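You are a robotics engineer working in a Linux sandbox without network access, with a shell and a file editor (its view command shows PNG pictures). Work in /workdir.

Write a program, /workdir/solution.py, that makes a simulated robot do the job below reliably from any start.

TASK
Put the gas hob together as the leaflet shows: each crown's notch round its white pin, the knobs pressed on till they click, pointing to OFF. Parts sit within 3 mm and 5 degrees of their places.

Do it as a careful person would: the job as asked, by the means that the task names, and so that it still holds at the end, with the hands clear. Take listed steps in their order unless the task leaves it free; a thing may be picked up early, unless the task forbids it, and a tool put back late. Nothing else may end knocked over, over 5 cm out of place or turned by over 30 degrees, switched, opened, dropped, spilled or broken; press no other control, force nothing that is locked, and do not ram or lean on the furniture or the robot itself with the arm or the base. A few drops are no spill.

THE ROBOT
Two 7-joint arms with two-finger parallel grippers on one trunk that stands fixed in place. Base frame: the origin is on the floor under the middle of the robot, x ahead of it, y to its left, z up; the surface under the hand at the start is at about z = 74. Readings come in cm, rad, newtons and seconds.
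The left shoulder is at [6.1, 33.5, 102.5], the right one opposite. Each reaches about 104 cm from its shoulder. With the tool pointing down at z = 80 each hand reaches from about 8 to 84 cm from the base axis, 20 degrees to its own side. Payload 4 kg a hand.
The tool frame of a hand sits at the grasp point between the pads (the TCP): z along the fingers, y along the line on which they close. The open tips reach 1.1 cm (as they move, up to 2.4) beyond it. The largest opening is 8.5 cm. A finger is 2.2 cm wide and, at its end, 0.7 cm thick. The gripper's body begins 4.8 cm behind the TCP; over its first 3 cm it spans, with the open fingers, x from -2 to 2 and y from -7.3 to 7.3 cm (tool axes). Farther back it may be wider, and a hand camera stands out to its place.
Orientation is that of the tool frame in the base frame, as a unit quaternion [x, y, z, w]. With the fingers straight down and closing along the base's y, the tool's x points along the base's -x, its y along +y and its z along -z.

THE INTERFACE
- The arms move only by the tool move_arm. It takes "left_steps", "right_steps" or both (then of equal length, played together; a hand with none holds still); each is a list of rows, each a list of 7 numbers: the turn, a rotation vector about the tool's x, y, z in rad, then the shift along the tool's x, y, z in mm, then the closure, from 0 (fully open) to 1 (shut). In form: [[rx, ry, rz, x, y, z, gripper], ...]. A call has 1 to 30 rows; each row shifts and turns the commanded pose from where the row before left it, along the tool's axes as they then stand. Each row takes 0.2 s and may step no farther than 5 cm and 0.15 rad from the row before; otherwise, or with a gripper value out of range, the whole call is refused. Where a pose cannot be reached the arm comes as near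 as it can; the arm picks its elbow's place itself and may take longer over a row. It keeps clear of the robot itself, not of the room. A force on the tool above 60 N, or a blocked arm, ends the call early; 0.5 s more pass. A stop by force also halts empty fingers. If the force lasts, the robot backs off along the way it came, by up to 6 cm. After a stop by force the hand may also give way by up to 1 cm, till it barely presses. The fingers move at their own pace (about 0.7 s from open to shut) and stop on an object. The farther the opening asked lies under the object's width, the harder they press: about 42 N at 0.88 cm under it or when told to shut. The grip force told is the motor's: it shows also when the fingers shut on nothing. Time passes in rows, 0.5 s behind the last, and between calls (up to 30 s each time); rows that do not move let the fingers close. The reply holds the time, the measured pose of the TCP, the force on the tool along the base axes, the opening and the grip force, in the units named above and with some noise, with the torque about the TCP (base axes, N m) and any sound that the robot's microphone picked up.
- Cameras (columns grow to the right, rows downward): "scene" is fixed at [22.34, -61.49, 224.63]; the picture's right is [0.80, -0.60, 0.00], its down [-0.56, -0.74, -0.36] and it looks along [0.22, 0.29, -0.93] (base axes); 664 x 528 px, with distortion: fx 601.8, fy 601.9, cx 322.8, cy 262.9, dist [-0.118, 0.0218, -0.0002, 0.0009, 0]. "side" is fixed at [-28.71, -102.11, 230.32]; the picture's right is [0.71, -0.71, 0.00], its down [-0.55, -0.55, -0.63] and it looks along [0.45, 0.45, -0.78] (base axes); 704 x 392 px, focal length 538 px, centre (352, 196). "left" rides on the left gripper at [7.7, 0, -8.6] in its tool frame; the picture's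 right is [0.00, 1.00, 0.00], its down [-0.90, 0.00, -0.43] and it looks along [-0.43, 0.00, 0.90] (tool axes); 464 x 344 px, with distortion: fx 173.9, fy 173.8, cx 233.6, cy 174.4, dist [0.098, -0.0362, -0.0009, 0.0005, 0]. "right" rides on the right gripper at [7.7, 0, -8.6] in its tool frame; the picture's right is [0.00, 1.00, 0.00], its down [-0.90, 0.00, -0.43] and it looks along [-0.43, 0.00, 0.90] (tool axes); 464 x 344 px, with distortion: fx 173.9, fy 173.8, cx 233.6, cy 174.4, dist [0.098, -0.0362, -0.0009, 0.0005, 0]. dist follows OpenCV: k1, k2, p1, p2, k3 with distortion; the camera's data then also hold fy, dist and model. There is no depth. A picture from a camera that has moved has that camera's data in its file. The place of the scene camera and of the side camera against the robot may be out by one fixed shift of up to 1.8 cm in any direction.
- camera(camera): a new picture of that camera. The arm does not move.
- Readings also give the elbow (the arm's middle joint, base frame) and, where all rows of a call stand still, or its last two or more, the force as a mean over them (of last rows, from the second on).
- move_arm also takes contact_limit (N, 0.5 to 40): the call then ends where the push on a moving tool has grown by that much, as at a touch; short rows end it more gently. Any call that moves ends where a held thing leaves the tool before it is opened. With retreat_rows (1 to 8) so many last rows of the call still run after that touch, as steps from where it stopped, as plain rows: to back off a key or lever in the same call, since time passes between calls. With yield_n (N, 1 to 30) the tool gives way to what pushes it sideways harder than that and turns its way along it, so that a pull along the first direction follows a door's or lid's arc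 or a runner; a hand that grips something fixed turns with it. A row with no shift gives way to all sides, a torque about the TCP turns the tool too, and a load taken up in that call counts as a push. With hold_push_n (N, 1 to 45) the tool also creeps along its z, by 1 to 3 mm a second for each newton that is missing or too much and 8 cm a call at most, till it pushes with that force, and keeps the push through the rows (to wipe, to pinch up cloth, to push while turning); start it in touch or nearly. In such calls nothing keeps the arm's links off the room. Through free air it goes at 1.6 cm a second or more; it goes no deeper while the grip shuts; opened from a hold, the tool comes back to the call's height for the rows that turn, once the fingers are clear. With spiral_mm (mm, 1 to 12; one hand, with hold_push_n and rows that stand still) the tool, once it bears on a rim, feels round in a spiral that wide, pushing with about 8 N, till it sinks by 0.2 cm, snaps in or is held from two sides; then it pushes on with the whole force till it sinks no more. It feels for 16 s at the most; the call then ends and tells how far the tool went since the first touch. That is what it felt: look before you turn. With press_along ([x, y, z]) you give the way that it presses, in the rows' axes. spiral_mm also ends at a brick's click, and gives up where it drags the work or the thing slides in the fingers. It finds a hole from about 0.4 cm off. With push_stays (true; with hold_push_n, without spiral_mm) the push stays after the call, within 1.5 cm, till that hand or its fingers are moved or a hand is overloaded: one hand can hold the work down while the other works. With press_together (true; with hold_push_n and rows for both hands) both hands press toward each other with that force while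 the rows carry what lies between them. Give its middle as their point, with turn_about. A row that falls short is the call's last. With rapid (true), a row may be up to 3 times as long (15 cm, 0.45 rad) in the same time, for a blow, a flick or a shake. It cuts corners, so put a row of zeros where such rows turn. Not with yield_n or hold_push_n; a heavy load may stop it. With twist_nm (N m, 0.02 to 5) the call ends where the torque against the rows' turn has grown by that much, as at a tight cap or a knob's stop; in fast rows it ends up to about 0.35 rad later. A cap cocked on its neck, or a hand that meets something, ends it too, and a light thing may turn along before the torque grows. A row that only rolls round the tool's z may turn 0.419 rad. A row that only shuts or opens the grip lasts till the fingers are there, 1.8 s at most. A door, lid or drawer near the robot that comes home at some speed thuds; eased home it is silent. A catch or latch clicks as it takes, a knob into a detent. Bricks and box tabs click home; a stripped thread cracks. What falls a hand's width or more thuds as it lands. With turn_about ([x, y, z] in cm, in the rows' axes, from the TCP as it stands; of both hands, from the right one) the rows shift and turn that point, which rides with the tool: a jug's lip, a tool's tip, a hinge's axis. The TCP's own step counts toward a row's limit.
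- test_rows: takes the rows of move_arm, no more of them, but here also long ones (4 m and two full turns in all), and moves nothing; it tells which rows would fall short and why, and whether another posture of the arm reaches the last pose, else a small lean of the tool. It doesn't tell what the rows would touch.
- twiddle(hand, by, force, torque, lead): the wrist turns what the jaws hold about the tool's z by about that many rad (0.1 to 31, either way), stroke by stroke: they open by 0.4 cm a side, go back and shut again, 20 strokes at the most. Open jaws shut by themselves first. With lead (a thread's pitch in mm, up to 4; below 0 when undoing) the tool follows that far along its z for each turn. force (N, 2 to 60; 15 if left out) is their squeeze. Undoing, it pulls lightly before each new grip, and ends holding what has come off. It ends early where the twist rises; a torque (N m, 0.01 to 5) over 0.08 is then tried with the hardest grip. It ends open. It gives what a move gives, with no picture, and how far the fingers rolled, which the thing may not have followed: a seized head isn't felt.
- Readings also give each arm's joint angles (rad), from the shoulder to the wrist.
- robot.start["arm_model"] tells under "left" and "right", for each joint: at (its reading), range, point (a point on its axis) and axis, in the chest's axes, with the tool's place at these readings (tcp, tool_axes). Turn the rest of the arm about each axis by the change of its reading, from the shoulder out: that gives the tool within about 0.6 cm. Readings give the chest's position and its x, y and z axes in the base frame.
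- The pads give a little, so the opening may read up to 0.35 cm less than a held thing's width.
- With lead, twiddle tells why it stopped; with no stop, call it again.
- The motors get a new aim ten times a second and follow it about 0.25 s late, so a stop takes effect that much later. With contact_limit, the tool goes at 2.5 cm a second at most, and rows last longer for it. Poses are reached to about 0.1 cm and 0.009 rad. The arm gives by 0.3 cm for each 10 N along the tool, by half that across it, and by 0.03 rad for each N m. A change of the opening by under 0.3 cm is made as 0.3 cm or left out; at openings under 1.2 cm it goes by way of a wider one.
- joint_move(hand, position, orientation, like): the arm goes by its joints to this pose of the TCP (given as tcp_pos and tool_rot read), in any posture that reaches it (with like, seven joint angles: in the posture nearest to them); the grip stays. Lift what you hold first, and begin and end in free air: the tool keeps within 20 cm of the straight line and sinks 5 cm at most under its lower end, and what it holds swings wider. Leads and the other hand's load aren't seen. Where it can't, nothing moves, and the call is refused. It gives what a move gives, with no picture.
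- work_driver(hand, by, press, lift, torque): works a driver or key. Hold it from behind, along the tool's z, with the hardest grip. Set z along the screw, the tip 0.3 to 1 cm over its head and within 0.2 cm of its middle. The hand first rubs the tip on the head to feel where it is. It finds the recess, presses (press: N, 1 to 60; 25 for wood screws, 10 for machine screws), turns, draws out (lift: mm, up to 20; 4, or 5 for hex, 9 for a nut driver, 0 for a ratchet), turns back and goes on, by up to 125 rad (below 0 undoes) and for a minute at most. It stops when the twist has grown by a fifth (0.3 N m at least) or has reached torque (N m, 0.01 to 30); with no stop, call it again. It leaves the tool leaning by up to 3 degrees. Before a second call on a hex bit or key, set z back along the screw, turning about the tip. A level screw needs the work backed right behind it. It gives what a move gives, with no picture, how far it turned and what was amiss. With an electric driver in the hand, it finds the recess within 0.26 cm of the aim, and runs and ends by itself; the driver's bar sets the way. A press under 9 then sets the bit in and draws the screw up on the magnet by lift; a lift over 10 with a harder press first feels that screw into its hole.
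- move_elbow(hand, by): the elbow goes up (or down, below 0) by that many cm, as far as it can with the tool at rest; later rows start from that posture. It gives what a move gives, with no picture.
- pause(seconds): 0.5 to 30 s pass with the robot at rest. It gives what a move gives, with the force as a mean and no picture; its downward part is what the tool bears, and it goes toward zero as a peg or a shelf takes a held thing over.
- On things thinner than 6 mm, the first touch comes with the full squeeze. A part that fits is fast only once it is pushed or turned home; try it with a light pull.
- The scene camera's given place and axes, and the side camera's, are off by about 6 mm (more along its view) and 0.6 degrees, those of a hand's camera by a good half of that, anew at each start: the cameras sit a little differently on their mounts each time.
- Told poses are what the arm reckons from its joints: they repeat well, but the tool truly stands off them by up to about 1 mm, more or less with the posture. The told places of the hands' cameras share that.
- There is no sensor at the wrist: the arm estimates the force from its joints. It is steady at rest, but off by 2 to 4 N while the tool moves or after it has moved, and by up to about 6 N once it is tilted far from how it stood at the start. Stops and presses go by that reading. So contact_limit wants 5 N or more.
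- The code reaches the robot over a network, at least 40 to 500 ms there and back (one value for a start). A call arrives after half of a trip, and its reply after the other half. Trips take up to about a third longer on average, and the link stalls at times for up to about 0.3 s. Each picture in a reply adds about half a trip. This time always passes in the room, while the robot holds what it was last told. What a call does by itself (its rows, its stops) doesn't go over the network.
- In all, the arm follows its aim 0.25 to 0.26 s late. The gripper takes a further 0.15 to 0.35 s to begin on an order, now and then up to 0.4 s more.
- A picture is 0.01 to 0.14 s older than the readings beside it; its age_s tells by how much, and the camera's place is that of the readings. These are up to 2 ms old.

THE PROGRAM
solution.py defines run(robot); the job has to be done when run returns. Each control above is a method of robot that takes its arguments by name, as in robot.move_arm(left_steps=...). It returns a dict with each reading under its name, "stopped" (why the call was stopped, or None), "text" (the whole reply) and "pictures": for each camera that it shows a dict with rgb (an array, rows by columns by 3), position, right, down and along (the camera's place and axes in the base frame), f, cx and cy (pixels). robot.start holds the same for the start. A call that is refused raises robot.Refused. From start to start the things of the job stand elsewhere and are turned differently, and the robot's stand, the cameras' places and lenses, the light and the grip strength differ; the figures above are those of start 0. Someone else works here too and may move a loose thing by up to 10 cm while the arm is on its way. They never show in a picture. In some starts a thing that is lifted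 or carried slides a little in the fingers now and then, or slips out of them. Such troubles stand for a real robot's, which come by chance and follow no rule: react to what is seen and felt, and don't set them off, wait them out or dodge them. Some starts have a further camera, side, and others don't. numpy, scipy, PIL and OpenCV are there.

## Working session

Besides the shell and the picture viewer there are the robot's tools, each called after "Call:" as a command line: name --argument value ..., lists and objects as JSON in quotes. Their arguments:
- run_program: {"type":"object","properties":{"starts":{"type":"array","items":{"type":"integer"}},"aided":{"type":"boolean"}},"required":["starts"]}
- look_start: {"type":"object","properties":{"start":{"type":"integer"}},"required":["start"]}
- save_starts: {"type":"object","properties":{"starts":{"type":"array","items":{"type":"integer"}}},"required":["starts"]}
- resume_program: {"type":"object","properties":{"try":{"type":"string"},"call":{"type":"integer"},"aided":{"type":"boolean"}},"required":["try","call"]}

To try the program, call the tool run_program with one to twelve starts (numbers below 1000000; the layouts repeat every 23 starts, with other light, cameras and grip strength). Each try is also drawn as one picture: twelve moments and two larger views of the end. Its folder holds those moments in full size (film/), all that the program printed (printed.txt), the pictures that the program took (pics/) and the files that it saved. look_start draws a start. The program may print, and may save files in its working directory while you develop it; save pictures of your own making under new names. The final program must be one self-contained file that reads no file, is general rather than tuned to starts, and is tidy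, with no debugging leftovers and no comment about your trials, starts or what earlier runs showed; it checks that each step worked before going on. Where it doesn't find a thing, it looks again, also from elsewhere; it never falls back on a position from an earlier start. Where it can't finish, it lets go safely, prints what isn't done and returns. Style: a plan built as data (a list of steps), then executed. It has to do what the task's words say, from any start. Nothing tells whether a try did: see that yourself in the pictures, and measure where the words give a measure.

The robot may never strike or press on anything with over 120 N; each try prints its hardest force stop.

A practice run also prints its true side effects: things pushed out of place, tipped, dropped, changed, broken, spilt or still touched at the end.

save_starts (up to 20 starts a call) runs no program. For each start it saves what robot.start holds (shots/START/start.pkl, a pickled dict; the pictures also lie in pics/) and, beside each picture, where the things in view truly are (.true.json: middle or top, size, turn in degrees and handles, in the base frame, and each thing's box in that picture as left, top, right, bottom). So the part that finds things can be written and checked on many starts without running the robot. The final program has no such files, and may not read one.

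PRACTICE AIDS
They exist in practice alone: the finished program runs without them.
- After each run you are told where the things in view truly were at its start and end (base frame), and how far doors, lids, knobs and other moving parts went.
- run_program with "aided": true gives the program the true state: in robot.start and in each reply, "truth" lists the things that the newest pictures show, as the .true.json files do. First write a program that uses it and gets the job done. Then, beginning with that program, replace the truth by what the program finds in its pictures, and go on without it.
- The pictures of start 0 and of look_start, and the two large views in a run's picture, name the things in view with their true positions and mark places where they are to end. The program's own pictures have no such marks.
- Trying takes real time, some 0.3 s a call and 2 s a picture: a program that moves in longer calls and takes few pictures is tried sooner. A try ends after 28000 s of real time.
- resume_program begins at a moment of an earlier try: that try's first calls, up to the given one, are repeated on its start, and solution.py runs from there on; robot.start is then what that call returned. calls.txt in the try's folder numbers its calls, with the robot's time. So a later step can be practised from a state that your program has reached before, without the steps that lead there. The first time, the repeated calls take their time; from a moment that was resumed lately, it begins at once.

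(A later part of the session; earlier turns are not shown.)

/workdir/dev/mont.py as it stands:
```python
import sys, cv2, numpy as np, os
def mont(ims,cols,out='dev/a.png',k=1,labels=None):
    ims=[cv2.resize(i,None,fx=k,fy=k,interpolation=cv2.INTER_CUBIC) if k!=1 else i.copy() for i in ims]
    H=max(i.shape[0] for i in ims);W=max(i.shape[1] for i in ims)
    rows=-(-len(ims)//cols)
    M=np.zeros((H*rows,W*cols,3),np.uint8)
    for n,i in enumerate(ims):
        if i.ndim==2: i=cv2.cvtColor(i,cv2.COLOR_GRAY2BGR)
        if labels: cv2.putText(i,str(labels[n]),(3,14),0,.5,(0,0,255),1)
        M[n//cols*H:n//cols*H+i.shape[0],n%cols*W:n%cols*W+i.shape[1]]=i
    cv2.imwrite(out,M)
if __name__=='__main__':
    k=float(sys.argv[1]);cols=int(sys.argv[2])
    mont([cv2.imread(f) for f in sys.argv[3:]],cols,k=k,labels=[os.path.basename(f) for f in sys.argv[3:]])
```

View /workdir/dev/a.png

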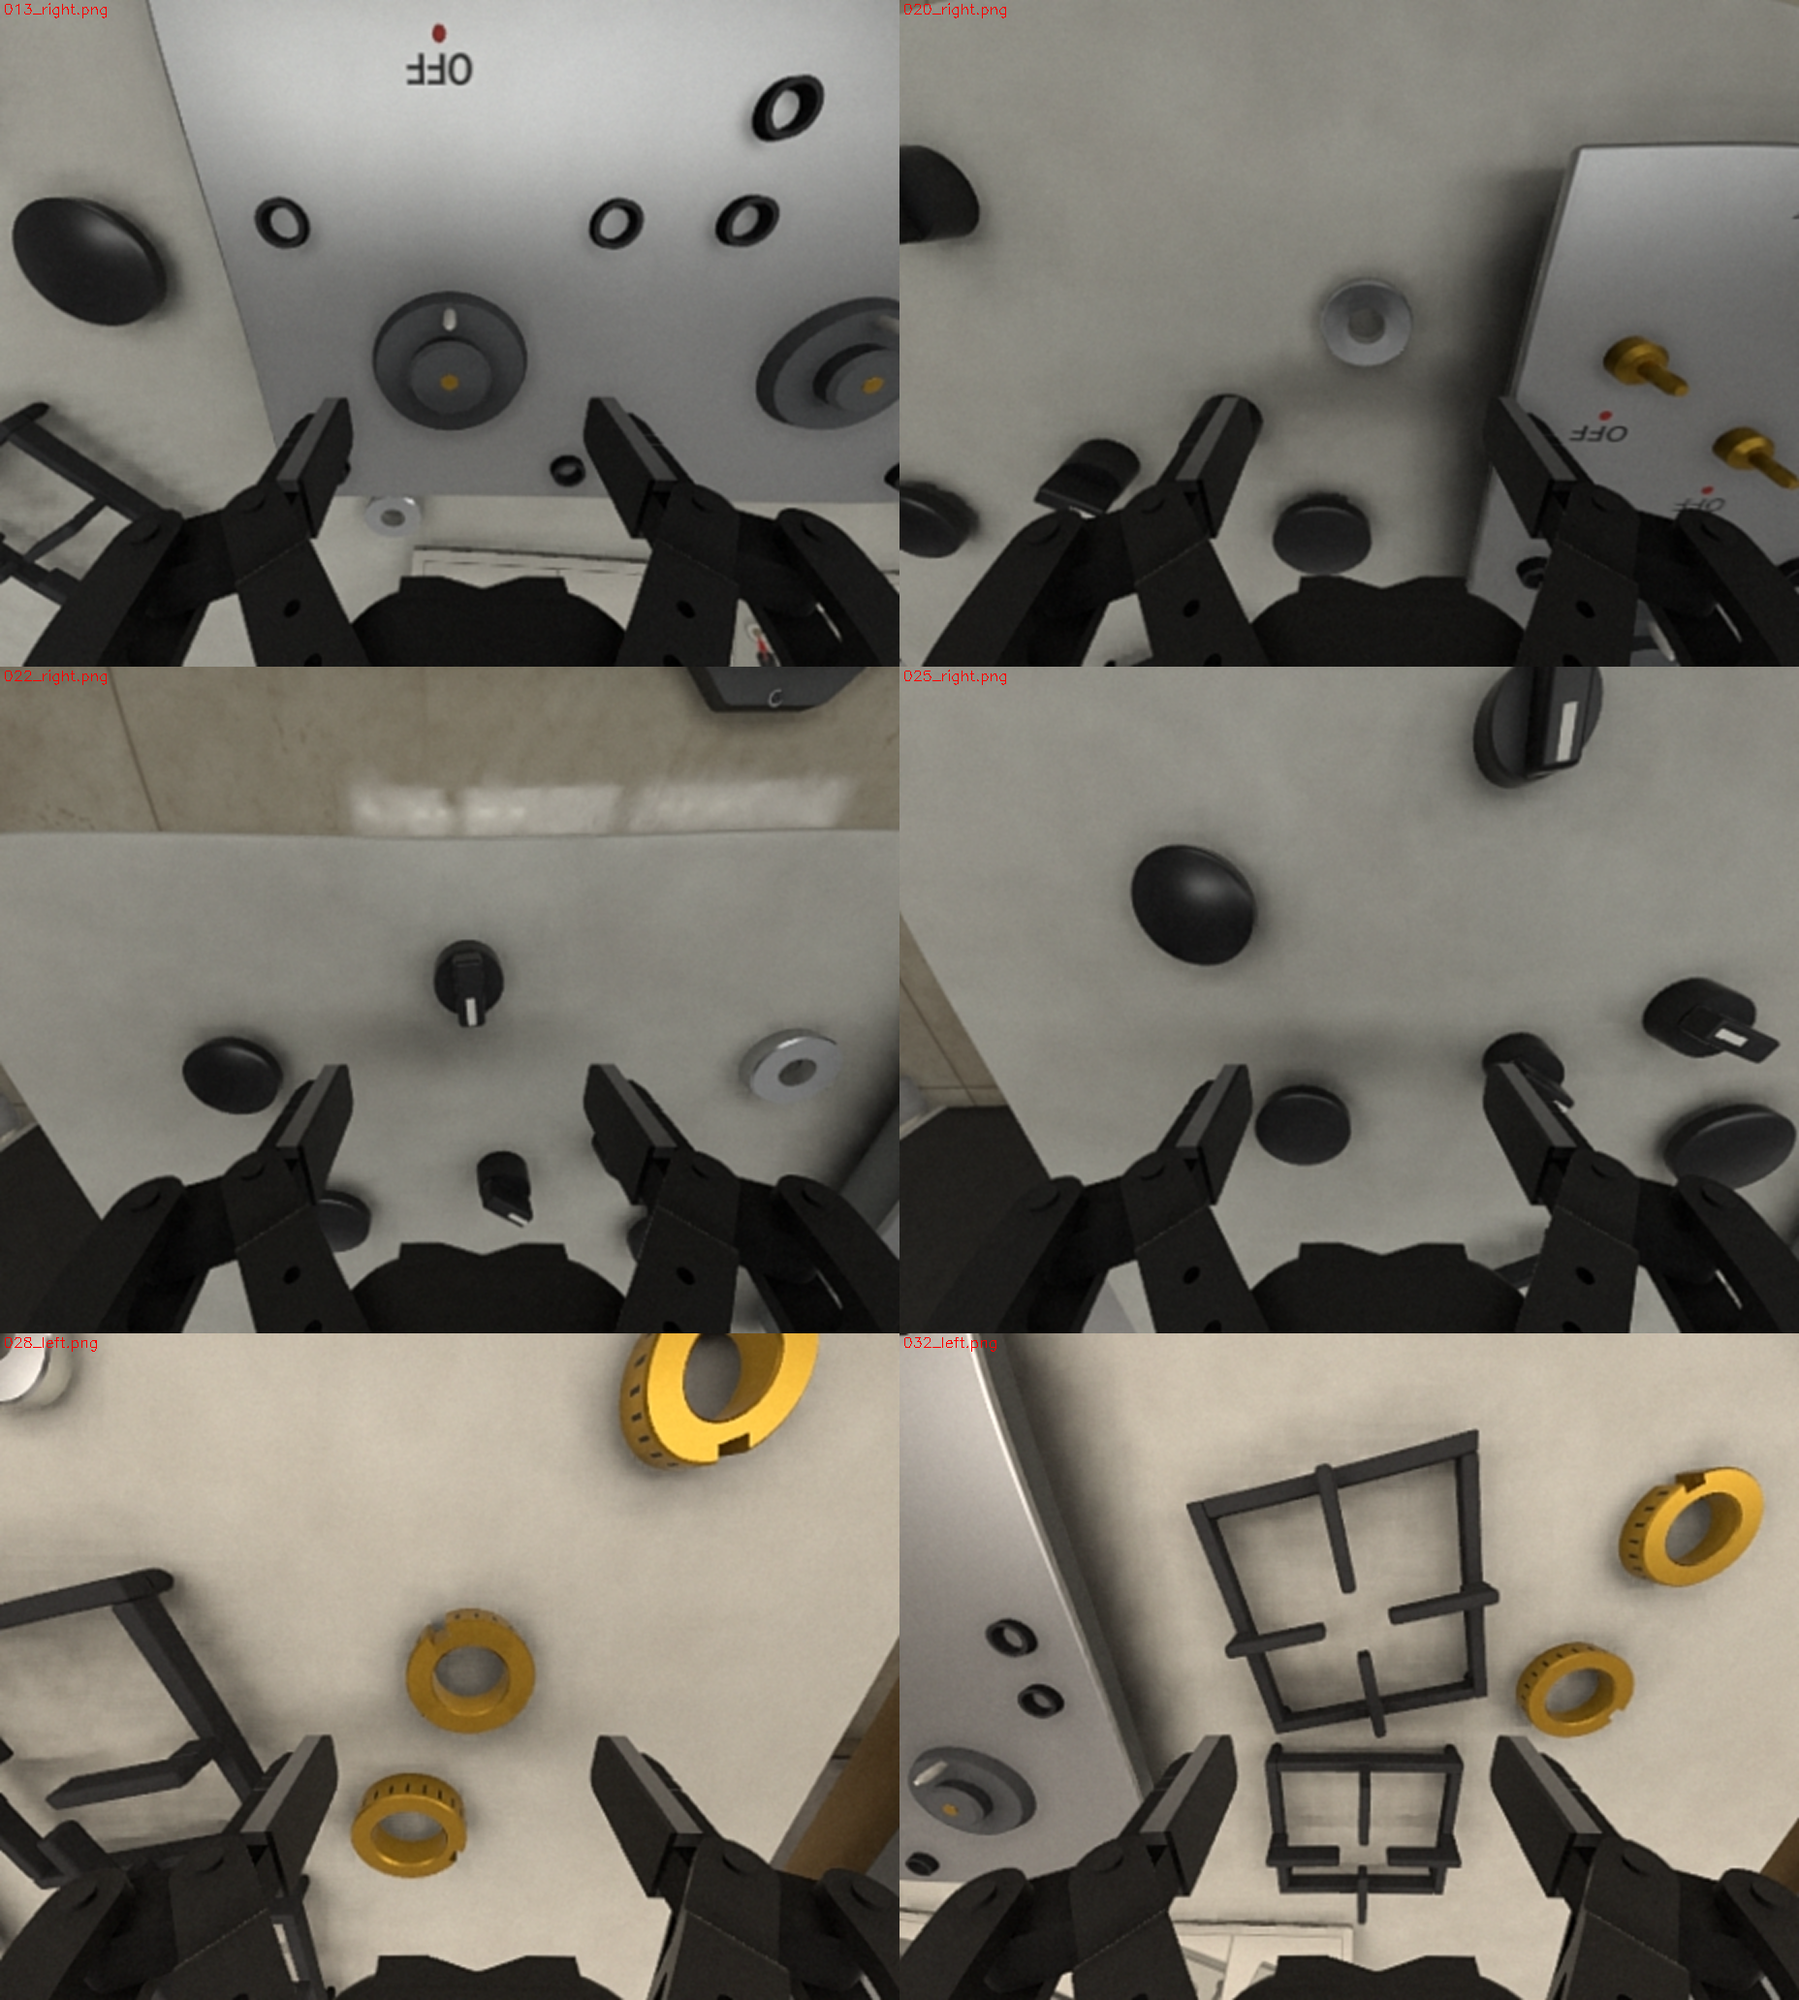

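```bash
cd /workdir; cat > dev/lib1.py <<'E'
import numpy as np, cv2, pickle, time
from scipy.spatial.transform import Rotation as Rot
def rz(a): return Rot.from_euler('z',a).as_matrix()
def tool(yaw=0.0, pitch=0.0):
    """yaw 0: camera on the far side. pitch>0 leans the fingers towards the camera side"""
    return rz(yaw)@Rot.from_euler('y',-pitch).as_matrix()@np.diag([1.,-1,-1])
class Bot:
    def __init__(s, robot):
        s.r=robot; s.last=robot.start; s.grip={'left':0.,'right':0.}; s.log=[]
        s.cmd={h:(np.array(s.last[h+'_tcp_pos'],float),-np.pi,0.) for h in('left','right')}
    def pose(s,h):
        return np.array(s.last[h+'_tcp_pos'],float), Rot.from_quat(s.last[h+'_tool_rot']).as_matrix()
    def go(s,h,p,yaw=None,pitch=None,g=None,step=4.0,still=0,**kw):
        p0,y0,t0=s.cmd[h]; p=np.array(p,float)
        yaw=y0 if yaw is None else yaw; pitch=t0 if pitch is None else pitch
        if g is not None: s.grip[h]=g
        n=int(max(1,np.ceil(np.linalg.norm(p-p0)/step),np.ceil(np.hypot(yaw-y0,pitch-t0)/0.14)))
        rows=[];Rc=tool(y0,t0)
        for i in range(1,n+1):
            Rn=tool(y0+(yaw-y0)*i/n,t0+(pitch-t0)*i/n)
            rows.append([*map(float,Rot.from_matrix(Rc.T@Rn).as_rotvec()),*map(float,Rc.T@(p-p0)/n*10),float(s.grip[h])]);Rc=Rn
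        rows+=[[0,0,0,0,0,0,float(s.grip[h])]]*still
        while rows:
            s.last=s.r.move_arm(**{h+'_steps':rows[:30]},**kw); rows=rows[30:]
            if s.last['stopped']: break
        s.cmd[h]=(p,yaw,pitch)
        s.show(h)
        return s.last
    def show(s,h):
        q,Q=s.pose(h);p,y,t=s.cmd[h];R=tool(y,t)
        print(h,'->',np.round(p,2),round(y,2),round(t,2),'err',np.round(q-p,2),np.round(Rot.from_matrix(Q@R.T).as_rotvec(),3),'F',s.last[h+'_wrist_force'],'q',s.last[h+'_joint angles'],'op',s.last[h+'_opening'],s.last['stopped'],'t',s.last['t'])
    def pause(s,h,t=0.5):
        s.last=s.r.pause(seconds=t); s.show(h)
    def pic(s,c,name=None):
        r=s.r.camera(camera=c)
        s.log.append((name,c,{k:v for k,v in s.last.items() if k!='pictures'},r['pictures'][c],r.get('truth')))
        return r['pictures'][c]
    def look(s,h,target,dist,yaw,pitch,name,side=0):
        R=tool(yaw,pitch)
        d=R@np.array([-0.25,side,0.97]); d/=np.linalg.norm(d)
        cam=np.array(target)-d*dist
        s.go(h,cam-R@np.array([7.7,0,-8.6]),yaw,pitch,still=2); s.pic(h,name)
    def save(s):
        pickle.dump(s.log,open('log.pkl','wb'))
E
cat > dev/e2.py <<'E'
def run(robot):
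    b=Bot(robot); P=np.pi
    for h,sg in(('left',1),('right',-1)):
        for h2 in (1,-1):
            print(h,h2,robot.test_rows(**{h+'_steps':[[0,0,h2*3.1,0,0,0,0]]})['text'])
    b.go('left',[35,45,102],0.0); b.pause('left'); b.pause('left',2)
    b.go('right',[35,-45,102],0.0); b.pause('right')
    b.pic('scene','scene'); b.pic('side','side')
    h='right'
    b.go(h,[60,-22,94],0,0); b.pause(h); b.pic(h,'hob')
    b.go(h,[60.1,-22,94],0,0); b.pause(h)
    b.go(h,[60.1,-22.05,94],0,0); b.pause(h)
    b.go(h,[62,-22,90],P/2,0,still=2); b.pic(h,'hob')
    b.go(h,[62,-22,90],-P/2,0,still=2); b.pic(h,'hob')
    b.go(h,[66,-20,90],-P+.5,0,still=2); b.pic(h,'hob')
    b.go(h,[66,-20,90],-P/2,0.3,still=2); b.pic(h,'hob')
    b.go(h,[66,-20,88],0,0.4,still=2); b.pic(h,'hob')
    # close on burners
    b.look(h,[73,-28.5,78],15,0,0.25,'large')
    b.look(h,[73,-11.5,78],15,0,0.3,'medium')
    b.look(h,[57,-11.5,78],15,0,0.2,'small')
    b.look(h,[57,-28,78],15,0,0.2,'spindle')
    b.go(h,[57,-20,84],P/2,0,still=2); b.pic(h,'spindle')
    b.go(h,[57,-14,82.5],P/2,-0.4,still=2); b.pic(h,'side')
    b.go(h,[57,-20,86],0,0,still=2)
    b.go(h,[66,-20,83],-P/2,-0.4,still=2); b.pic(h,'side')
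    b.go(h,[60,-30,84],-P/2,0,still=2)
    b.go(h,[55,-29,83],-P/2,-0.5,still=2); b.pic(h,'side')
    b.go(h,[55,-50,86],0,0)
    b.look(h,[55.2,-43,74.5],15,0,0.2,'bezel')
    b.look(h,[50,-59.8,76],15,0,0.2,'knob')
    b.go(h,[50,-57.8,80.5],-P/2,-0.5,still=2); b.pic(h,'knobside')
    b.go(h,[50,-57.8,84],0,0)
    b.go(h,[55.5,-65,80],-P/2,-0.5,still=2); b.pic(h,'capside')
    b.go(h,[55.5,-65,86],0,0)
    b.look(h,[55.5,-72.1,75],15,0,0.2,'cap')
    for g in (0.2,0.4,0.6,0.8,1.0):
        b.go(h,[50,-50,90],0,0,g=g,still=5); b.pic(h,'grip')
    b.go(h,[35,-45,102],0.0,g=0)
    h='left'
    b.look(h,[62.6,10.8,77],20,0,0.2,'support')
    b.look(h,[62.6,10.8,77],20,P/2,0.,'support')
    b.go(h,[62.6,16,82],P/2,-0.5,still=2); b.pic(h,'supportside')
    b.go(h,[62.6,16,88],0,0)
    b.go(h,[68,10.8,82],0,-0.3,still=2); b.pic(h,'supportside')
    b.look(h,[68.2,24.3,75.6],15,0,0.25,'crownL')
    b.look(h,[59,27.3,75.6],15,0,0.25,'crownM')
    b.look(h,[49.3,34.1,75.6],15,0,0.25,'crownS')
    b.go(h,[35,45,102],0.0,0)
    b.save()
E
cat dev/lib1.py dev/e2.py > solution.py
```

```text
(no output)
```

Call:
run_program --starts '[0]' --aided true

```text
start 0: the program ran to its end; ended at 135 s after 86 calls; force stops 0; side effects: none; picture: runs/005_start0/film.png
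truly, at the start (base frame, cm): small burner crown middle [49.3, 34.1, 74.8], turned 110.0 degrees; small burner cap middle [55.5, -72.1, 74.7], turned -122.0 degrees; pan support middle [62.6, 10.8, 76.3], turned -78.0 degrees; medium burner crown middle [59.0, 27.3, 74.8], turned -58.0 degrees; medium burner cap middle [67.5, -68.8, 74.7], turned 140.0 degrees; pan support middle [79.3, 11.3, 76.3], turned 0.0 degrees; large burner crown middle [68.2, 24.3, 74.8], turned 153.0 degrees; large burner cap middle [69.2, -45.5, 74.7], turned 32.0 degrees; pan support middle [86.6, -54.4, 76.3], turned 124.0 degrees; knob bezel middle [55.2, -43.0, 74.4], turned -25.0 degrees; knob bezel middle [87.2, -32.6, 74.4], turned -95.0 degrees; knob bezel middle [47.8, 13.1, 74.4], turned -86.0 degrees; hob knob middle [50.0, -59.8, 75.4], turned -85.0 degrees; hob knob middle [63.8, -57.4, 75.4], turned -35.0 degrees; hob knob middle [61.1, -50.2, 75.4], turned 156.0 degrees; gas hob middle [65.0, -20.0, 77.0], turned -90.0 degrees
truly, at the end (base frame, cm): small burner crown middle [49.3, 34.1, 74.8], turned 110.0 degrees; small burner cap middle [55.5, -72.1, 74.7], turned -122.0 degrees; pan support middle [62.6, 10.8, 76.3], turned -78.0 degrees; medium burner crown middle [59.0, 27.3, 74.8], turned -58.0 degrees; medium burner cap middle [67.5, -68.8, 74.7], turned 140.0 degrees; pan support middle [79.3, 11.3, 76.3], turned 0.0 degrees; large burner crown middle [68.2, 24.3, 74.8], turned 153.0 degrees; large burner cap middle [69.2, -45.5, 74.7], turned 32.0 degrees; pan support middle [86.6, -54.4, 76.3], turned 124.0 degrees; knob bezel middle [55.2, -43.0, 74.4], turned -25.0 degrees; knob bezel middle [87.2, -32.6, 74.4], turned -95.0 degrees; knob bezel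 middle [47.8, 13.1, 74.4], turned -86.0 degrees; hob knob middle [50.0, -59.8, 75.4], turned -85.0 degrees; hob knob middle [63.8, -57.4, 75.4], turned -35.0 degrees; hob knob middle [61.1, -50.2, 75.4], turned 156.0 degrees; gas hob middle [65.0, -20.0, 77.0], turned -90.0 degrees
2] [0.053 0.302 2.897] F [3.2, 1.4, -0.3] q [0.126, 0.731, -0.295, 1.159, 0.367, 1.415, 2.468] op 6.83 None t 94.8
right -> [ 50. -50.  90.] 0 0 err [ 9.43 26.28  4.72] [0.053 0.302 2.897] F [3.1, 1.3, -0.3] q [0.126, 0.731, -0.295, 1.159, 0.367, 1.415, 2.468] op 5.12 None t 97.8
right -> [ 50. -50.  90.] 0 0 err [ 9.43 26.28  4.72] [0.053 0.302 2.897] F [3.3, 1.2, -0.3] q [0.126, 0.731, -0.295, 1.159, 0.367, 1.415, 2.468] op 3.4 None t 100.5
right -> [ 50. -50.  90.] 0 0 err [ 9.43 26.28  4.72] [0.053 0.302 2.897] F [3.3, 1.2, -0.3] q [0.126, 0.731, -0.295, 1.159, 0.367, 1.415, 2.468] op 1.72 None t 103.5
right -> [ 50. -50.  90.] 0 0 err [ 9.43 26.28  4.72] [0.053 0.302 2.897] F [3.3, 1.3, -0.3] q [0.126, 0.731, -0.295, 1.159, 0.367, 1.415, 2.468] op 0.0 None t 106.2
right -> [ 35. -45. 102.] 0.0 0 err [34.47 17.12  1.68] [0.05  0.302 2.895] F [2.1, -1.2, 1.1] q [0.157, 1.082, -0.229, 0.117, 0.426, 2.033, 2.808] op 8.52 None t 108.8
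left -> [57.81 10.8  87.01] 0 0.2 err [0.01 0.   0.03] [0.006 0.002 0.003] F [0.4, 1.2, 2.8] q [0.44, 0.653, -0.019, 1.55, 0.148, 0.77, -0.553] op 8.52 None t 112.1
left -> [62.6   8.09 87.77] 1.57 0.0 err [ 0.02  0.07 -0.05] [ 0.003 -0.     0.003] F [-1.4, 0.5, 1.2] q [0.557, 0.885, 0.326, 1.052, -0.262, 1.243, -1.829] op 8.52 None t 116.1
left -> [62.6 16.  82. ] 1.57 -0.5 err [0.01 0.03 0.03] [0.003 0.001 0.004] F [3.4, 0.1, 2.0] q [0.04, 0.88, 0.007, 1.386, -0.63, 0.958, -1.218] op 8.52 None t 118.4
left -> [62.6 16.  88. ] 0 0 err [-0.03  0.08 -0.03] [ 0.002 -0.004 -0.004] F [0.9, 2.3, 2.1] q [0.262, 0.805, -0.058, 1.187, 0.049, 1.148, -0.318] op 8.52 None t 121.9
left -> [68.  10.8 82. ] 0 -0.3 err [-0.6   0.71  0.65] [ 0.004 -0.035  0.001] F [-0.2, -1.9, -0.1] q [0.297, 1.407, -0.068, 0.068, -0.012, 1.922, -0.321] op 8.52 None t 124.3
left -> [62.9  24.3  80.36] 0 0.25 err [-0.58  0.73  0.49] [ 0.002 -0.037  0.002] F [0.8, -0.2, 3.8] q [0.162, 0.716, -0.003, 1.709, 0.12, 0.438, -0.267] op 8.52 None t 128.0
left -> [53.7  27.3  80.36] 0 0.25 err [-0.63  0.69  0.24] [ 0.002 -0.037  0.002] F [1.4, 0.4, 3.7] q [0.136, 0.581, 0.01, 2.042, 0.136, 0.236, -0.257] op 8.52 None t 130.2
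left -> [44.   34.1  80.36] 0 0.25 err [-0.61  0.69 -0.07] [ 0.002 -0.037  0.002] F [0.8, -0.2, 1.9] q [-0.099, 0.475, -0.044, 2.358, 0.197, 0.023, -0.136] op 8.52 None t 132.3
left -> [ 35.  45. 102.] 0.0 0 err [-1.34  0.64 -0.32] [ 0.002 -0.038  0.004] F [0.8, 0.9, 0.8] q [-0.682, 0.012, -0.234, 1.948, -0.014, 1.145, 0.449] op 8.52 None t 134.8
```

```bash
cd /workdir; cut -c1-230 runs/005_start0/printed.txt | head -24
```

```text
left 1 left hand would fall short: row 1 (row 1: joint 6, 7 at its end (1 is at the shoulder); short by 0.1 cm and 1.693 rad; another posture of the arm reaches the last pose)
left -1 every row is in reach
right 1 every row is in reach
right -1 right hand would fall short: row 1 (row 1: joint 6, 7 at its end (1 is at the shoulder); short by 0.1 cm and 1.868 rad; another posture of the arm reaches the last pose)
left -> [ 35.  45. 102.] 0.0 0.0 err [-0.06  0.08  0.07] [-0.004  0.004  0.006] F [1.6, -0.5, 2.3] q [-0.281, 0.051, 0.126, 1.895, -0.009, 1.201, 0.405] op 8.52 None t 6.3
left -> [ 35.  45. 102.] 0.0 0.0 err [-0.04 -0.01  0.07] [-0.002  0.004  0.002] F [1.5, -1.0, 2.5] q [-0.279, 0.049, 0.124, 1.895, -0.007, 1.201, 0.405] op 8.52 None t 7.6
left -> [ 35.  45. 102.] 0.0 0.0 err [-0.04 -0.01  0.07] [-0.002  0.004  0.002] F [1.3, -1.0, 2.6] q [-0.279, 0.049, 0.124, 1.895, -0.007, 1.201, 0.405] op 8.52 None t 10.3
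right -> [ 35. -45. 102.] 0.0 0.0 err [ 7.74 11.87 -1.39] [ 0.002 -0.    -1.931] F [2.2, -0.5, 0.9] q [-0.702, 1.243, -2.171, 1.765, 1.08, 2.051, 3.063] op 8.52 None t 13.3
right -> [ 35. -45. 102.] 0.0 0.0 err [ 7.74 11.87 -1.39] [ 0.002 -0.    -1.931] F [2.3, -0.5, 0.8] q [-0.702, 1.243, -2.171, 1.765, 1.08, 2.051, 3.065] op 8.52 None t 14.6
right -> [ 60. -22.  94.] 0 0 err [-17.24 -11.34   6.47] [ 0.002 -0.    -1.939] F [2.7, -0.1, 0.8] q [-0.707, 1.246, -2.169, 1.766, 1.082, 2.051, 3.061] op 8.52 None t 16.3
right -> [ 60. -22.  94.] 0 0 err [-17.24 -11.34   6.48] [ 0.002 -0.    -1.939] F [2.7, -0.1, 0.7] q [-0.707, 1.246, -2.169, 1.766, 1.082, 2.051, 3.061] op 8.52 None t 17.6
right -> [ 60.1 -22.   94. ] 0 0 err [-17.39 -11.41   6.49] [ 0.002 -0.    -1.939] F [2.6, -1.0, 1.0] q [-0.709, 1.246, -2.171, 1.768, 1.082, 2.051, 3.061] op 8.52 None t 18.9
right -> [ 60.1 -22.   94. ] 0 0 err [-17.39 -11.41   6.49] [ 0.002 -0.    -1.939] F [2.6, -1.0, 1.0] q [-0.709, 1.246, -2.171, 1.768, 1.082, 2.051, 3.061] op 8.52 None t 20.4
right -> [ 60.1  -22.05  94.  ] 0 0 err [-17.39 -11.36   6.49] [ 0.002 -0.    -1.939] F [2.6, -0.9, 1.0] q [-0.709, 1.246, -2.171, 1.768, 1.082, 2.051, 3.061] op 8.52 None t 21.3
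right -> [ 60.1  -22.05  94.  ] 0 0 err [-17.39 -11.36   6.49] [ 0.002 -0.    -1.939] F [2.6, -0.9, 1.0] q [-0.709, 1.246, -2.171, 1.768, 1.082, 2.051, 3.061] op 8.52 None t 22.6
right -> [ 62. -22.  90.] 1.57 0 err [-19.36 -11.34  10.51] [-0.014  0.006  2.782] F [2.5, -1.0, -0.8] q [-0.707, 1.243, -2.173, 1.777, 1.084, 2.049, 3.061] op 8.52 None t 23.5
right -> [ 62. -22.  90.] -1.57 0 err [-19.36 -11.4   10.48] [-0.016 -0.     2.779] F [2.1, 0.8, 0.7] q [-0.955, 0.534, -1.41, 1.773, 0.552, 1.309, 0.623] op 8.52 None t 29.7
right -> [ 66. -20.  90.] -2.64 0 err [-27.79 -13.81  10.37] [-0.012 -0.     2.782] F [4.7, -0.9, 0.7] q [-1.044, 0.251, -1.218, 1.894, 0.26, 1.166, -0.127] op 8.52 None t 32.8
right -> [ 66. -20.  90.] -1.57 0.3 err [-27.76 -13.8   10.39] [-0.012 -0.004  2.781] F [2.4, -0.7, -0.8] q [-1.452, 0.593, -1.693, 1.969, 0.384, 1.093, 0.85] op 8.52 None t 35.9
right -> [ 66. -20.  88.] 0 0.4 err [-27.86 -13.78  10.38] [-0.01  -0.006  2.78 ] F [3.6, 0.7, 1.7] q [-0.871, 1.049, -1.702, 1.644, 0.665, 1.78, 1.897] op 8.52 None t 39.9
right -> [ 67.7  -28.5   82.76] 0 0.25 err [-28.1    3.28  10.43] [-8.000e-03 -2.000e-03  2.783e+00] F [4.0, 0.3, 1.2] q [-0.677, 1.021, -1.62, 1.794, 0.78, 1.522, 1.686] op 8.52 None t 42.0
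right -> [ 67.47 -11.5   82.49] 0 0.3 err [-33.68 -29.74  10.4 ] [-0.009 -0.006  2.781] F [2.7, 0.4, -0.2] q [-1.138, 1.1, -1.737, 1.899, 0.801, 1.676, 1.97] op 8.52 None t 44.6
right -> [ 51.95 -11.5   83.02] 0 0.2 err [ -3.64 -35.26  10.45] [-0.012 -0.003  2.778] F [2.5, 0.1, 2.7] q [-0.96, 1.119, -1.58, 1.452, 0.97, 1.751, 2.251] op 8.52 None t 47.0
right -> [ 51.95 -28.    83.02] 0 0.2 err [ 2.28 -3.3  10.51] [-0.012 -0.003  2.778] F [2.5, 0.3, -0.3] q [-0.586, 1.105, -1.494, 1.321, 0.929, 1.7, 2.037] op 8.52 None t 49.5
```

```bash
cd /workdir; python3 - <<'E'
s=open('dev/lib1.py').read()
s=s.replace("float),-np.pi,0.) for h in","float),-np.pi if h=='left' else np.pi,0.) for h in")
s=s.replace("""        s.show(h)
        return s.last""","""        s.show(h)
        q,Q=s.pose(h)
        if np.linalg.norm(q-p)>0.4 and not s.last['stopped']:
            s.save(); raise RuntimeError('fell short')
        return s.last""")
open('dev/lib1.py','w').write(s)
s=open('dev/e2.py').read()
s=s.replace("""    for h,sg in(('left',1),('right',-1)):
        for h2 in (1,-1):
            print(h,h2,robot.test_rows(**{h+'_steps':[[0,0,h2*3.1,0,0,0,0]]})['text'])
""","")
s=s.replace("[66,-20,90],-P+.5","[64,-20,90],-P+1.0").replace("[66,-20,90],-P/2,0.3","[64,-20,90],-P/2,0.3")
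s=s.replace("b.go(h,[68,10.8,82],0,-0.3","b.go(h,[63,10.8,82],0,-0.3").replace("15,0,0.25,'crown","15,0,0.0,'crown")
open('dev/e2.py','w').write(s)
E
cat dev/lib1.py dev/e2.py > solution.py
```

```text
(no output)
```

Call:
run_program --starts '[0]' --aided true

```text
start 0: the program ran to its end; ended at 138 s after 82 calls; force stops 0; side effects: none; picture: runs/006_start0/film.png
truly, at the start (base frame, cm): small burner crown middle [49.3, 34.1, 74.8], turned 110.0 degrees; small burner cap middle [55.5, -72.1, 74.7], turned -122.0 degrees; pan support middle [62.6, 10.8, 76.3], turned -78.0 degrees; medium burner crown middle [59.0, 27.3, 74.8], turned -58.0 degrees; medium burner cap middle [67.5, -68.8, 74.7], turned 140.0 degrees; pan support middle [79.3, 11.3, 76.3], turned 0.0 degrees; large burner crown middle [68.2, 24.3, 74.8], turned 153.0 degrees; large burner cap middle [69.2, -45.5, 74.7], turned 32.0 degrees; pan support middle [86.6, -54.4, 76.3], turned 124.0 degrees; knob bezel middle [55.2, -43.0, 74.4], turned -25.0 degrees; knob bezel middle [87.2, -32.6, 74.4], turned -95.0 degrees; knob bezel middle [47.8, 13.1, 74.4], turned -86.0 degrees; hob knob middle [50.0, -59.8, 75.4], turned -85.0 degrees; hob knob middle [63.8, -57.4, 75.4], turned -35.0 degrees; hob knob middle [61.1, -50.2, 75.4], turned 156.0 degrees; gas hob middle [65.0, -20.0, 77.0], turned -90.0 degrees
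truly, at the end (base frame, cm): small burner crown middle [49.3, 34.1, 74.8], turned 110.0 degrees; small burner cap middle [55.5, -72.1, 74.7], turned -122.0 degrees; pan support middle [62.6, 10.8, 76.3], turned -78.0 degrees; medium burner crown middle [59.0, 27.3, 74.8], turned -58.0 degrees; medium burner cap middle [67.5, -68.8, 74.7], turned 140.0 degrees; pan support middle [79.3, 11.3, 76.3], turned 0.0 degrees; large burner crown middle [68.2, 24.3, 74.8], turned 153.0 degrees; large burner cap middle [69.2, -45.5, 74.7], turned 32.0 degrees; pan support middle [86.6, -54.4, 76.3], turned 124.0 degrees; knob bezel middle [55.2, -43.0, 74.4], turned -25.0 degrees; knob bezel middle [87.2, -32.6, 74.4], turned -95.0 degrees; knob bezel middle [47.8, 13.1, 74.4], turned -86.0 degrees; hob knob middle [50.0, -59.8, 75.4], turned -85.0 degrees; hob knob middle [63.8, -57.4, 75.4], turned -35.0 degrees; hob knob middle [61.1, -50.2, 75.4], turned 156.0 degrees
 -0.006] F [3.5, 1.2, 0.5] q [-0.84, 0.661, -0.756, 1.625, 0.497, 1.061, -0.065] op 6.83 None t 99.8
right -> [ 50. -50.  90.] 0 0 err [-0.07  0.   -0.08] [ 0.006  0.    -0.006] F [3.5, 1.2, 0.4] q [-0.84, 0.66, -0.756, 1.625, 0.497, 1.061, -0.065] op 5.12 None t 102.6
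right -> [ 50. -50.  90.] 0 0 err [-0.07  0.   -0.08] [ 0.006  0.    -0.006] F [3.6, 1.3, 0.4] q [-0.84, 0.66, -0.756, 1.625, 0.497, 1.061, -0.065] op 3.4 None t 105.3
right -> [ 50. -50.  90.] 0 0 err [-0.07  0.   -0.08] [ 0.006  0.    -0.006] F [3.6, 1.3, 0.4] q [-0.84, 0.66, -0.756, 1.625, 0.497, 1.061, -0.065] op 1.72 None t 108.3
right -> [ 50. -50.  90.] 0 0 err [-0.07  0.   -0.08] [ 0.006  0.    -0.006] F [3.6, 1.2, 0.4] q [-0.84, 0.66, -0.756, 1.625, 0.497, 1.061, -0.065] op 0.0 None t 111.0
right -> [ 35. -45. 102.] 0.0 0 err [-0.1   0.01 -0.02] [ 0.    -0.002 -0.006] F [3.2, 0.1, 0.8] q [-1.29, 0.122, -0.976, 1.876, 0.106, 1.197, 0.271] op 8.52 None t 113.3
left -> [57.81 10.8  87.01] 0 0.2 err [-0.03  0.02 -0.01] [0.002 0.002 0.002] F [1.4, 0.4, 0.4] q [0.438, 0.651, -0.021, 1.555, 0.147, 0.763, -0.553] op 8.52 None t 116.7
left -> [62.6   8.09 87.77] 1.57 0.0 err [-0.01  0.07 -0.01] [ 0.003 -0.     0.   ] F [0.1, 0.1, 1.4] q [0.555, 0.883, 0.326, 1.056, -0.262, 1.241, -1.829] op 8.52 None t 120.7
left -> [62.6 16.  82. ] 1.57 -0.5 err [-0.02  0.05  0.01] [-0.002  0.002  0.002] F [3.2, -2.3, 2.7] q [0.038, 0.88, 0.005, 1.384, -0.63, 0.96, -1.218] op 8.52 None t 123.2
left -> [62.6 16.  88. ] 0 0 err [0.   0.05 0.06] [ 0.004 -0.004 -0.004] F [0.5, -0.1, 2.2] q [0.262, 0.805, -0.058, 1.183, 0.051, 1.152, -0.319] op 8.52 None t 126.7
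left -> [63.  10.8 82. ] 0 -0.3 err [0.03 0.14 0.  ] [-0.004 -0.001  0.001] F [-0.2, -0.7, 3.0] q [0.298, 1.192, -0.084, 0.593, -0.024, 1.642, -0.339] op 8.52 None t 128.6
left -> [64.24 24.3  81.53] 0 0.0 err [-0.04  0.13 -0.01] [-0.002  0.002 -0.004] F [1.0, 2.6, 0.6] q [0.115, 0.88, -0.056, 1.258, 0.049, 1.005, -0.175] op 8.52 None t 130.9
left -> [55.04 27.3  81.53] 0 0.0 err [-0.02  0.11  0.03] [-0.002  0.002 -0.004] F [0.8, -0.9, 2.0] q [0.072, 0.702, -0.061, 1.651, 0.054, 0.792, -0.154] op 8.52 None t 133.1
left -> [45.34 34.1  81.53] 0 0.0 err [-0.03  0.11  0.02] [-0.002  0.002 -0.002] F [1.1, 0.5, 1.0] q [-0.087, 0.546, -0.072, 2.0, 0.063, 0.599, -0.024] op 8.52 None t 135.3
left -> [ 35.  45. 102.] 0.0 0 err [-0.06  0.11  0.  ] [-0.002  0.    -0.002] F [1.6, -1.3, 1.3] q [-0.414, 0.052, -0.012, 1.895, -0.002, 1.196, 0.403] op 8.52 None t 138.0
```

```bash
cd /workdir; cut -c1-200 runs/006_start0/printed.txt | sed -n 4,16p; python3 - <<'E'
import pickle,sys
sys.path.insert(0,'dev')
from mont import mont
L=pickle.load(open('runs/006_start0/log.pkl','rb'))
print([(i,l[0]) for i,l in enumerate(L)])
sel=[8,9,10,11,13,14,15,16,17]
mont([L[i][3]['rgb'][:,:,::-1] for i in sel],3,k=1.4,labels=sel)
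E
```

```text
right -> [ 35. -45. 102.] 0.0 0.0 err [-0.03 -0.01 -0.07] [ 0.008 -0.002 -0.008] F [1.3, 1.7, 0.9] q [-0.93, 0.079, -0.564, 1.881, 0.038, 1.194, 0.347] op 8.52 None t 14.7
right -> [ 35. -45. 102.] 0.0 0.0 err [-0.01 -0.01 -0.05] [ 0.004  0.    -0.004] F [1.4, 1.5, 0.8] q [-0.93, 0.079, -0.564, 1.881, 0.04, 1.196, 0.349] op 8.52 None t 15.9
right -> [ 60. -22.  94.] 0 0 err [-0.01  0.05 -0.07] [-0.002 -0.002 -0.004] F [3.7, 0.0, 1.0] q [-0.105, 0.733, -0.593, 1.257, 0.405, 1.269, -0.492] op 8.52 None t 19.4
right -> [ 60. -22.  94.] 0 0 err [-0.04  0.   -0.03] [ 0.    -0.004 -0.004] F [3.6, -0.3, 1.1] q [-0.106, 0.73, -0.595, 1.26, 0.405, 1.265, -0.49] op 8.52 None t 20.7
right -> [ 60.1 -22.   94. ] 0 0 err [ 0.01  0.06 -0.03] [ 0.    -0.004 -0.004] F [3.8, -0.6, 1.2] q [-0.105, 0.733, -0.593, 1.255, 0.405, 1.267, -0.49] op 8.52 None t 22.1
right -> [ 60.1 -22.   94. ] 0 0 err [ 0.01  0.05 -0.02] [ 0.    -0.004 -0.004] F [3.9, -0.5, 1.2] q [-0.105, 0.733, -0.593, 1.255, 0.405, 1.267, -0.49] op 8.52 None t 23.3
right -> [ 60.1  -22.05  94.  ] 0 0 err [ 0.07  0.01 -0.03] [ 0.    -0.004 -0.004] F [2.3, 0.5, 1.7] q [-0.105, 0.735, -0.593, 1.251, 0.405, 1.269, -0.489] op 8.52 None t 24.3
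right -> [ 60.1  -22.05  94.  ] 0 0 err [ 0.07  0.02 -0.03] [ 0.    -0.004 -0.004] F [2.2, 0.5, 1.7] q [-0.105, 0.735, -0.593, 1.251, 0.405, 1.269, -0.489] op 8.52 None t 25.5
right -> [ 62. -22.  90.] 1.57 0 err [ 0.   -0.02  0.02] [-0.    -0.003 -0.001] F [4.1, 3.0, 0.7] q [-0.227, 0.922, -0.929, 1.229, 0.721, 1.319, 0.902] op 8.52 None t 29.1
right -> [ 62. -22.  90.] -1.57 0 err [0.06 0.   0.02] [ 0.001 -0.004 -0.003] F [2.0, -0.2, 0.9] q [0.093, 0.749, -0.192, 1.244, 0.141, 1.157, -1.864] op 8.52 None t 35.2
right -> [ 64. -20.  90.] -2.14 0 err [ 0.04 -0.02  0.04] [-0.002 -0.005 -0.003] F [0.9, -0.9, 1.6] q [0.202, 0.792, -0.033, 1.14, 0.026, 1.206, -2.381] op 8.52 None t 37.8
right -> [ 64. -20.  90.] -1.57 0.3 err [0.04 0.02 0.08] [ 0.003  0.001 -0.004] F [1.5, 0.5, 1.2] q [0.34, 0.876, -0.049, 1.012, 0.318, 1.379, -2.03] op 8.52 None t 40.4
right -> [ 66. -20.  88.] 0 0.4 err [0.   0.   0.09] [-0.001  0.001 -0.006] F [1.4, 0.0, -1.7] q [0.003, 0.688, -0.424, 1.592, 0.689, 0.618, -0.806] op 8.52 None t 44.3
[(0, 'scene'), (1, 'side'), (2, 'hob'), (3, 'hob'), (4, 'hob'), (5, 'hob'), (6, 'hob'), (7, 'hob'), (8, 'large'), (9, 'medium'), (10, 'small'), (11, 'spindle'), (12, 'spindle'), (13, 'side'), (14, 'side'), (15, 'side'), (16, 'bezel'), (17, 'knob'), (18, 'knobside'), (19, 'capside'), (20, 'cap'), (21, 'grip'), (22, 'grip'), (23, 'grip'), (24, 'grip'), (25, 'grip'), (26, 'support'), (27, 'support'), (28, 'supportside'), (29, 'supportside'), (30, 'crownL'), (31, 'crownM'), (32, 'crownS')]
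```

View /workdir/dev/a.png

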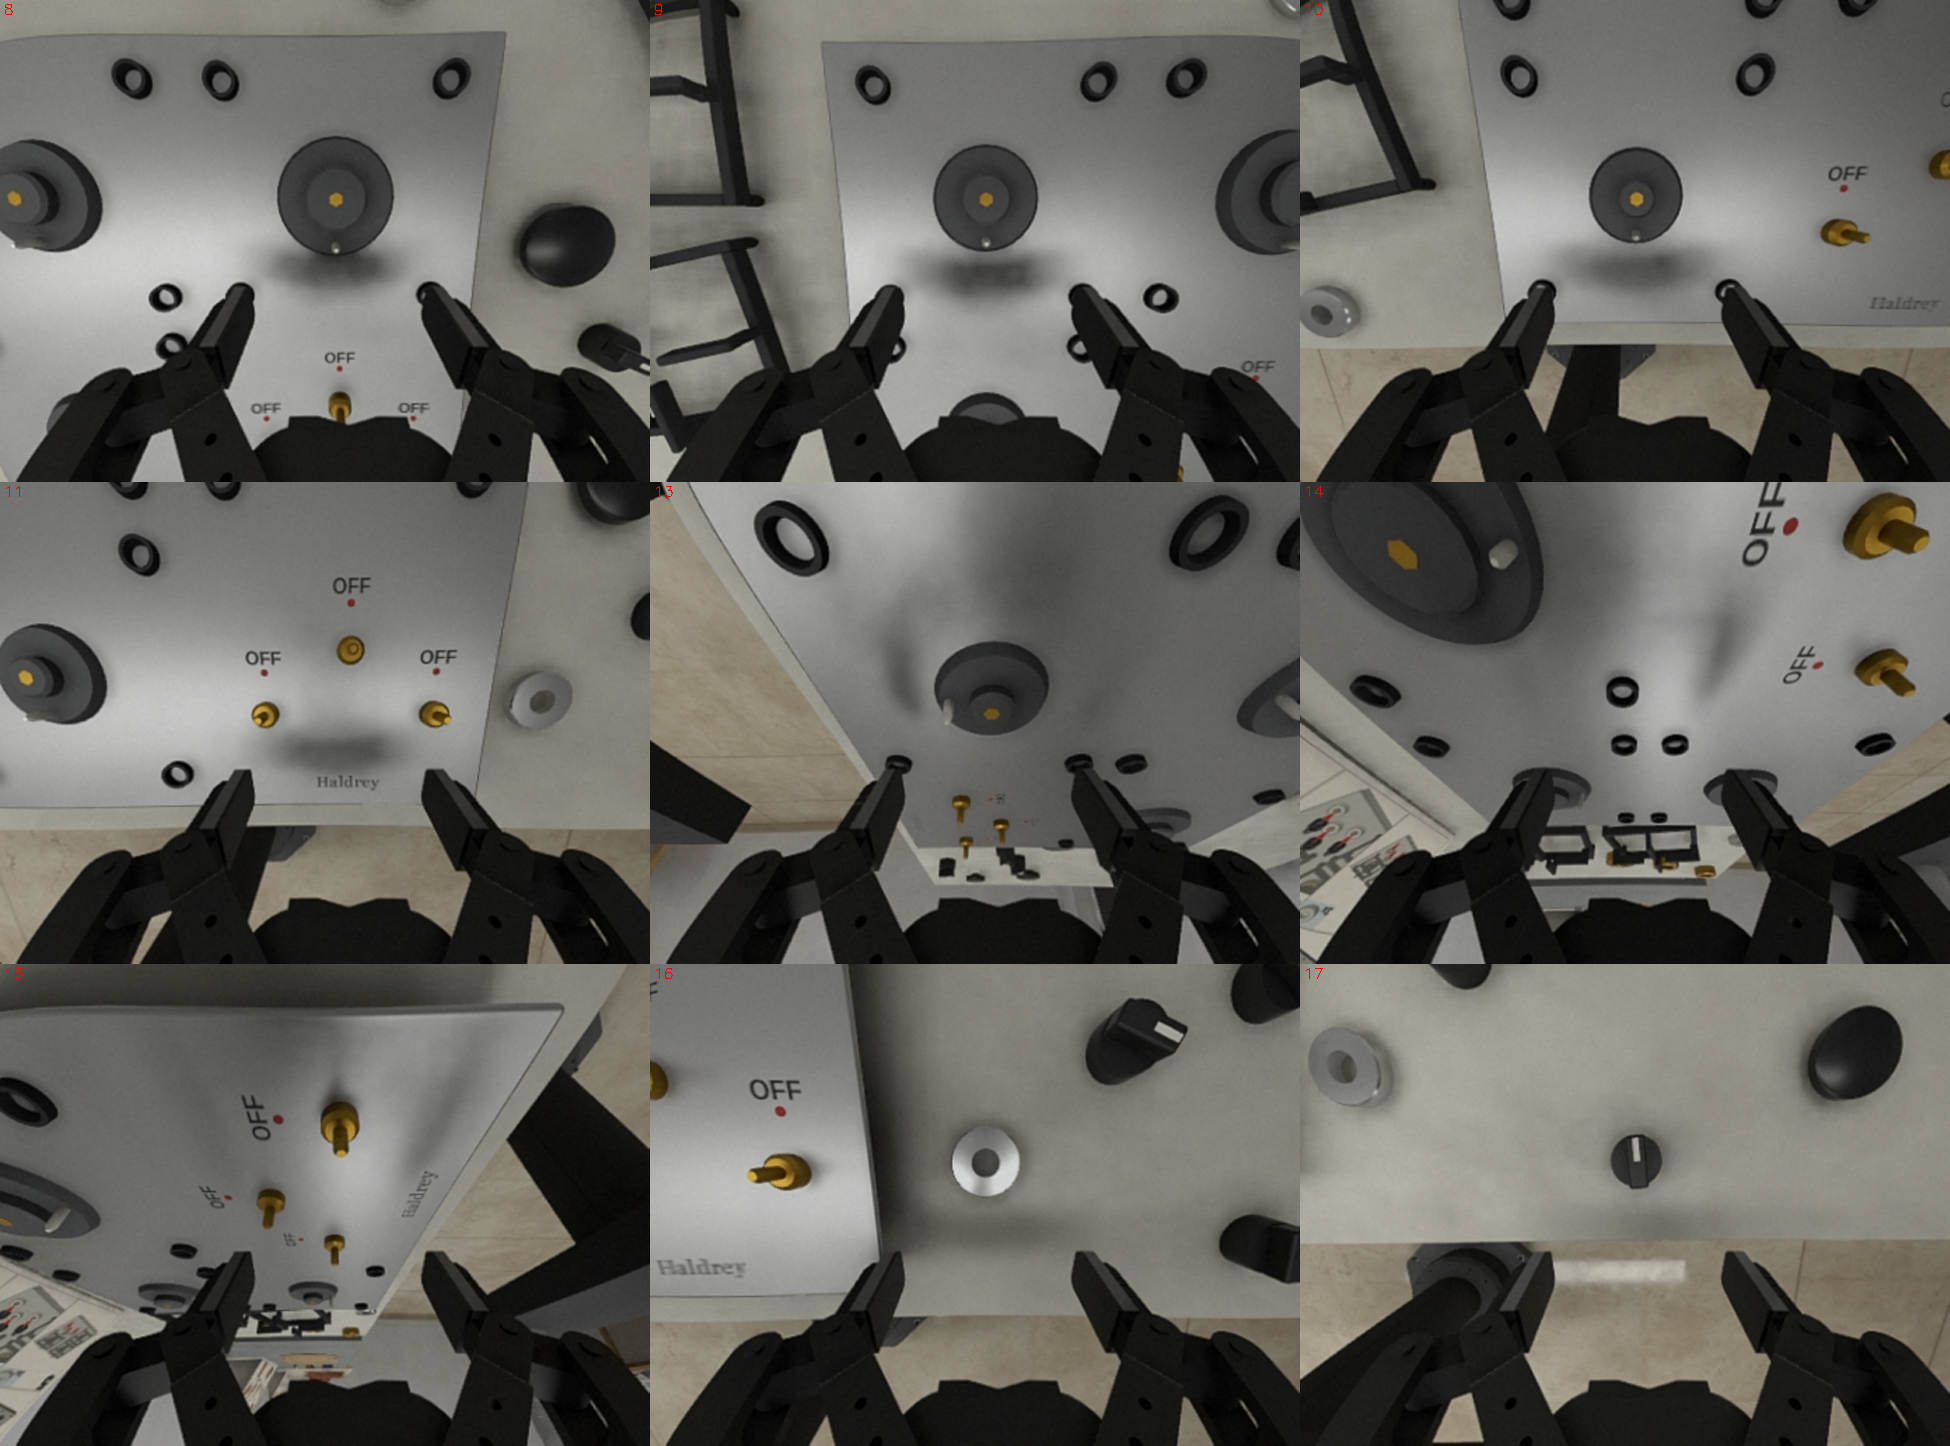

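```bash
cd /workdir; cat > dev/ba0.py <<'E'
import pickle,sys,numpy as np,cv2
from scipy.spatial.transform import Rotation as Rot
from scipy.optimize import least_squares
sys.path.insert(0,'dev')
from mont import mont
np.set_printoptions(precision=3,suppress=True,linewidth=150)
L=pickle.load(open('runs/006_start0/log.pkl','rb'))
M=[]
for n,c,r,p,t in L:
    if c in('left','right'):
        R=Rot.from_quat(r[c+'_tool_rot']).as_matrix()
        C=np.array([p['right'],p['down'],p['along']]).T
        M.append([*(R.T@(p['position']-np.array(r[c+'_tcp_pos']))),*(R.T@C[:,2])])
print(np.mean(M,0),np.std(M,0))
def proj(p,X,corr=np.zeros(6)):
    C=np.array([p['right'],p['down'],p['along']]).T
    x=((X-p['position'])@C-corr[3:])@Rot.from_rotvec(corr[:3]).as_matrix()
    a,b=x[...,0]/x[...,2],x[...,1]/x[...,2]
    k1,k2,p1,p2,k3=p.get('dist',np.zeros(5));r=a*a+b*b;f=1+r*(k1+r*(k2+r*k3))
    return np.stack([p['f']*(a*f+2*p1*a*b+p2*(r+2*a*a))+p['cx'],p.get('fy',p['f'])*(b*f+p1*(r+2*b*b)+2*p2*a*b)+p['cy']],-1)
def ortho(p,z,x0,x1,y0,y1,res,corr=np.zeros(6)):
    x,y=np.meshgrid(np.arange(x1,x0,-res),np.arange(y1,y0,-res),indexing='ij')
    uv=proj(p,np.stack([x,y,x*0+z],-1),corr).astype(np.float32)
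    return cv2.remap(p['rgb'],uv[...,0],uv[...,1],cv2.INTER_CUBIC)
if __name__=='__main__':
    ims=[]
    for i in (2,7):
        o=ortho(L[i][3],77,47,83,-39,-1,0.04)[:,:,::-1].copy()
        for k in range(0,37,2):
            cv2.putText(o,str(83-k-65),(0,int(k/0.04)+4),0,.4,(0,0,255));cv2.putText(o,str(-1-k+20),(int(k/0.04)-5,12),0,.4,(0,0,255))
        ims.append(o)
    mont(ims,2)
E
python3 dev/ba0.py
```

```text
[ 7.686  0.02  -8.592 -0.431  0.001  0.902] [0.049 0.075 0.022 0.001 0.001 0.001]
```

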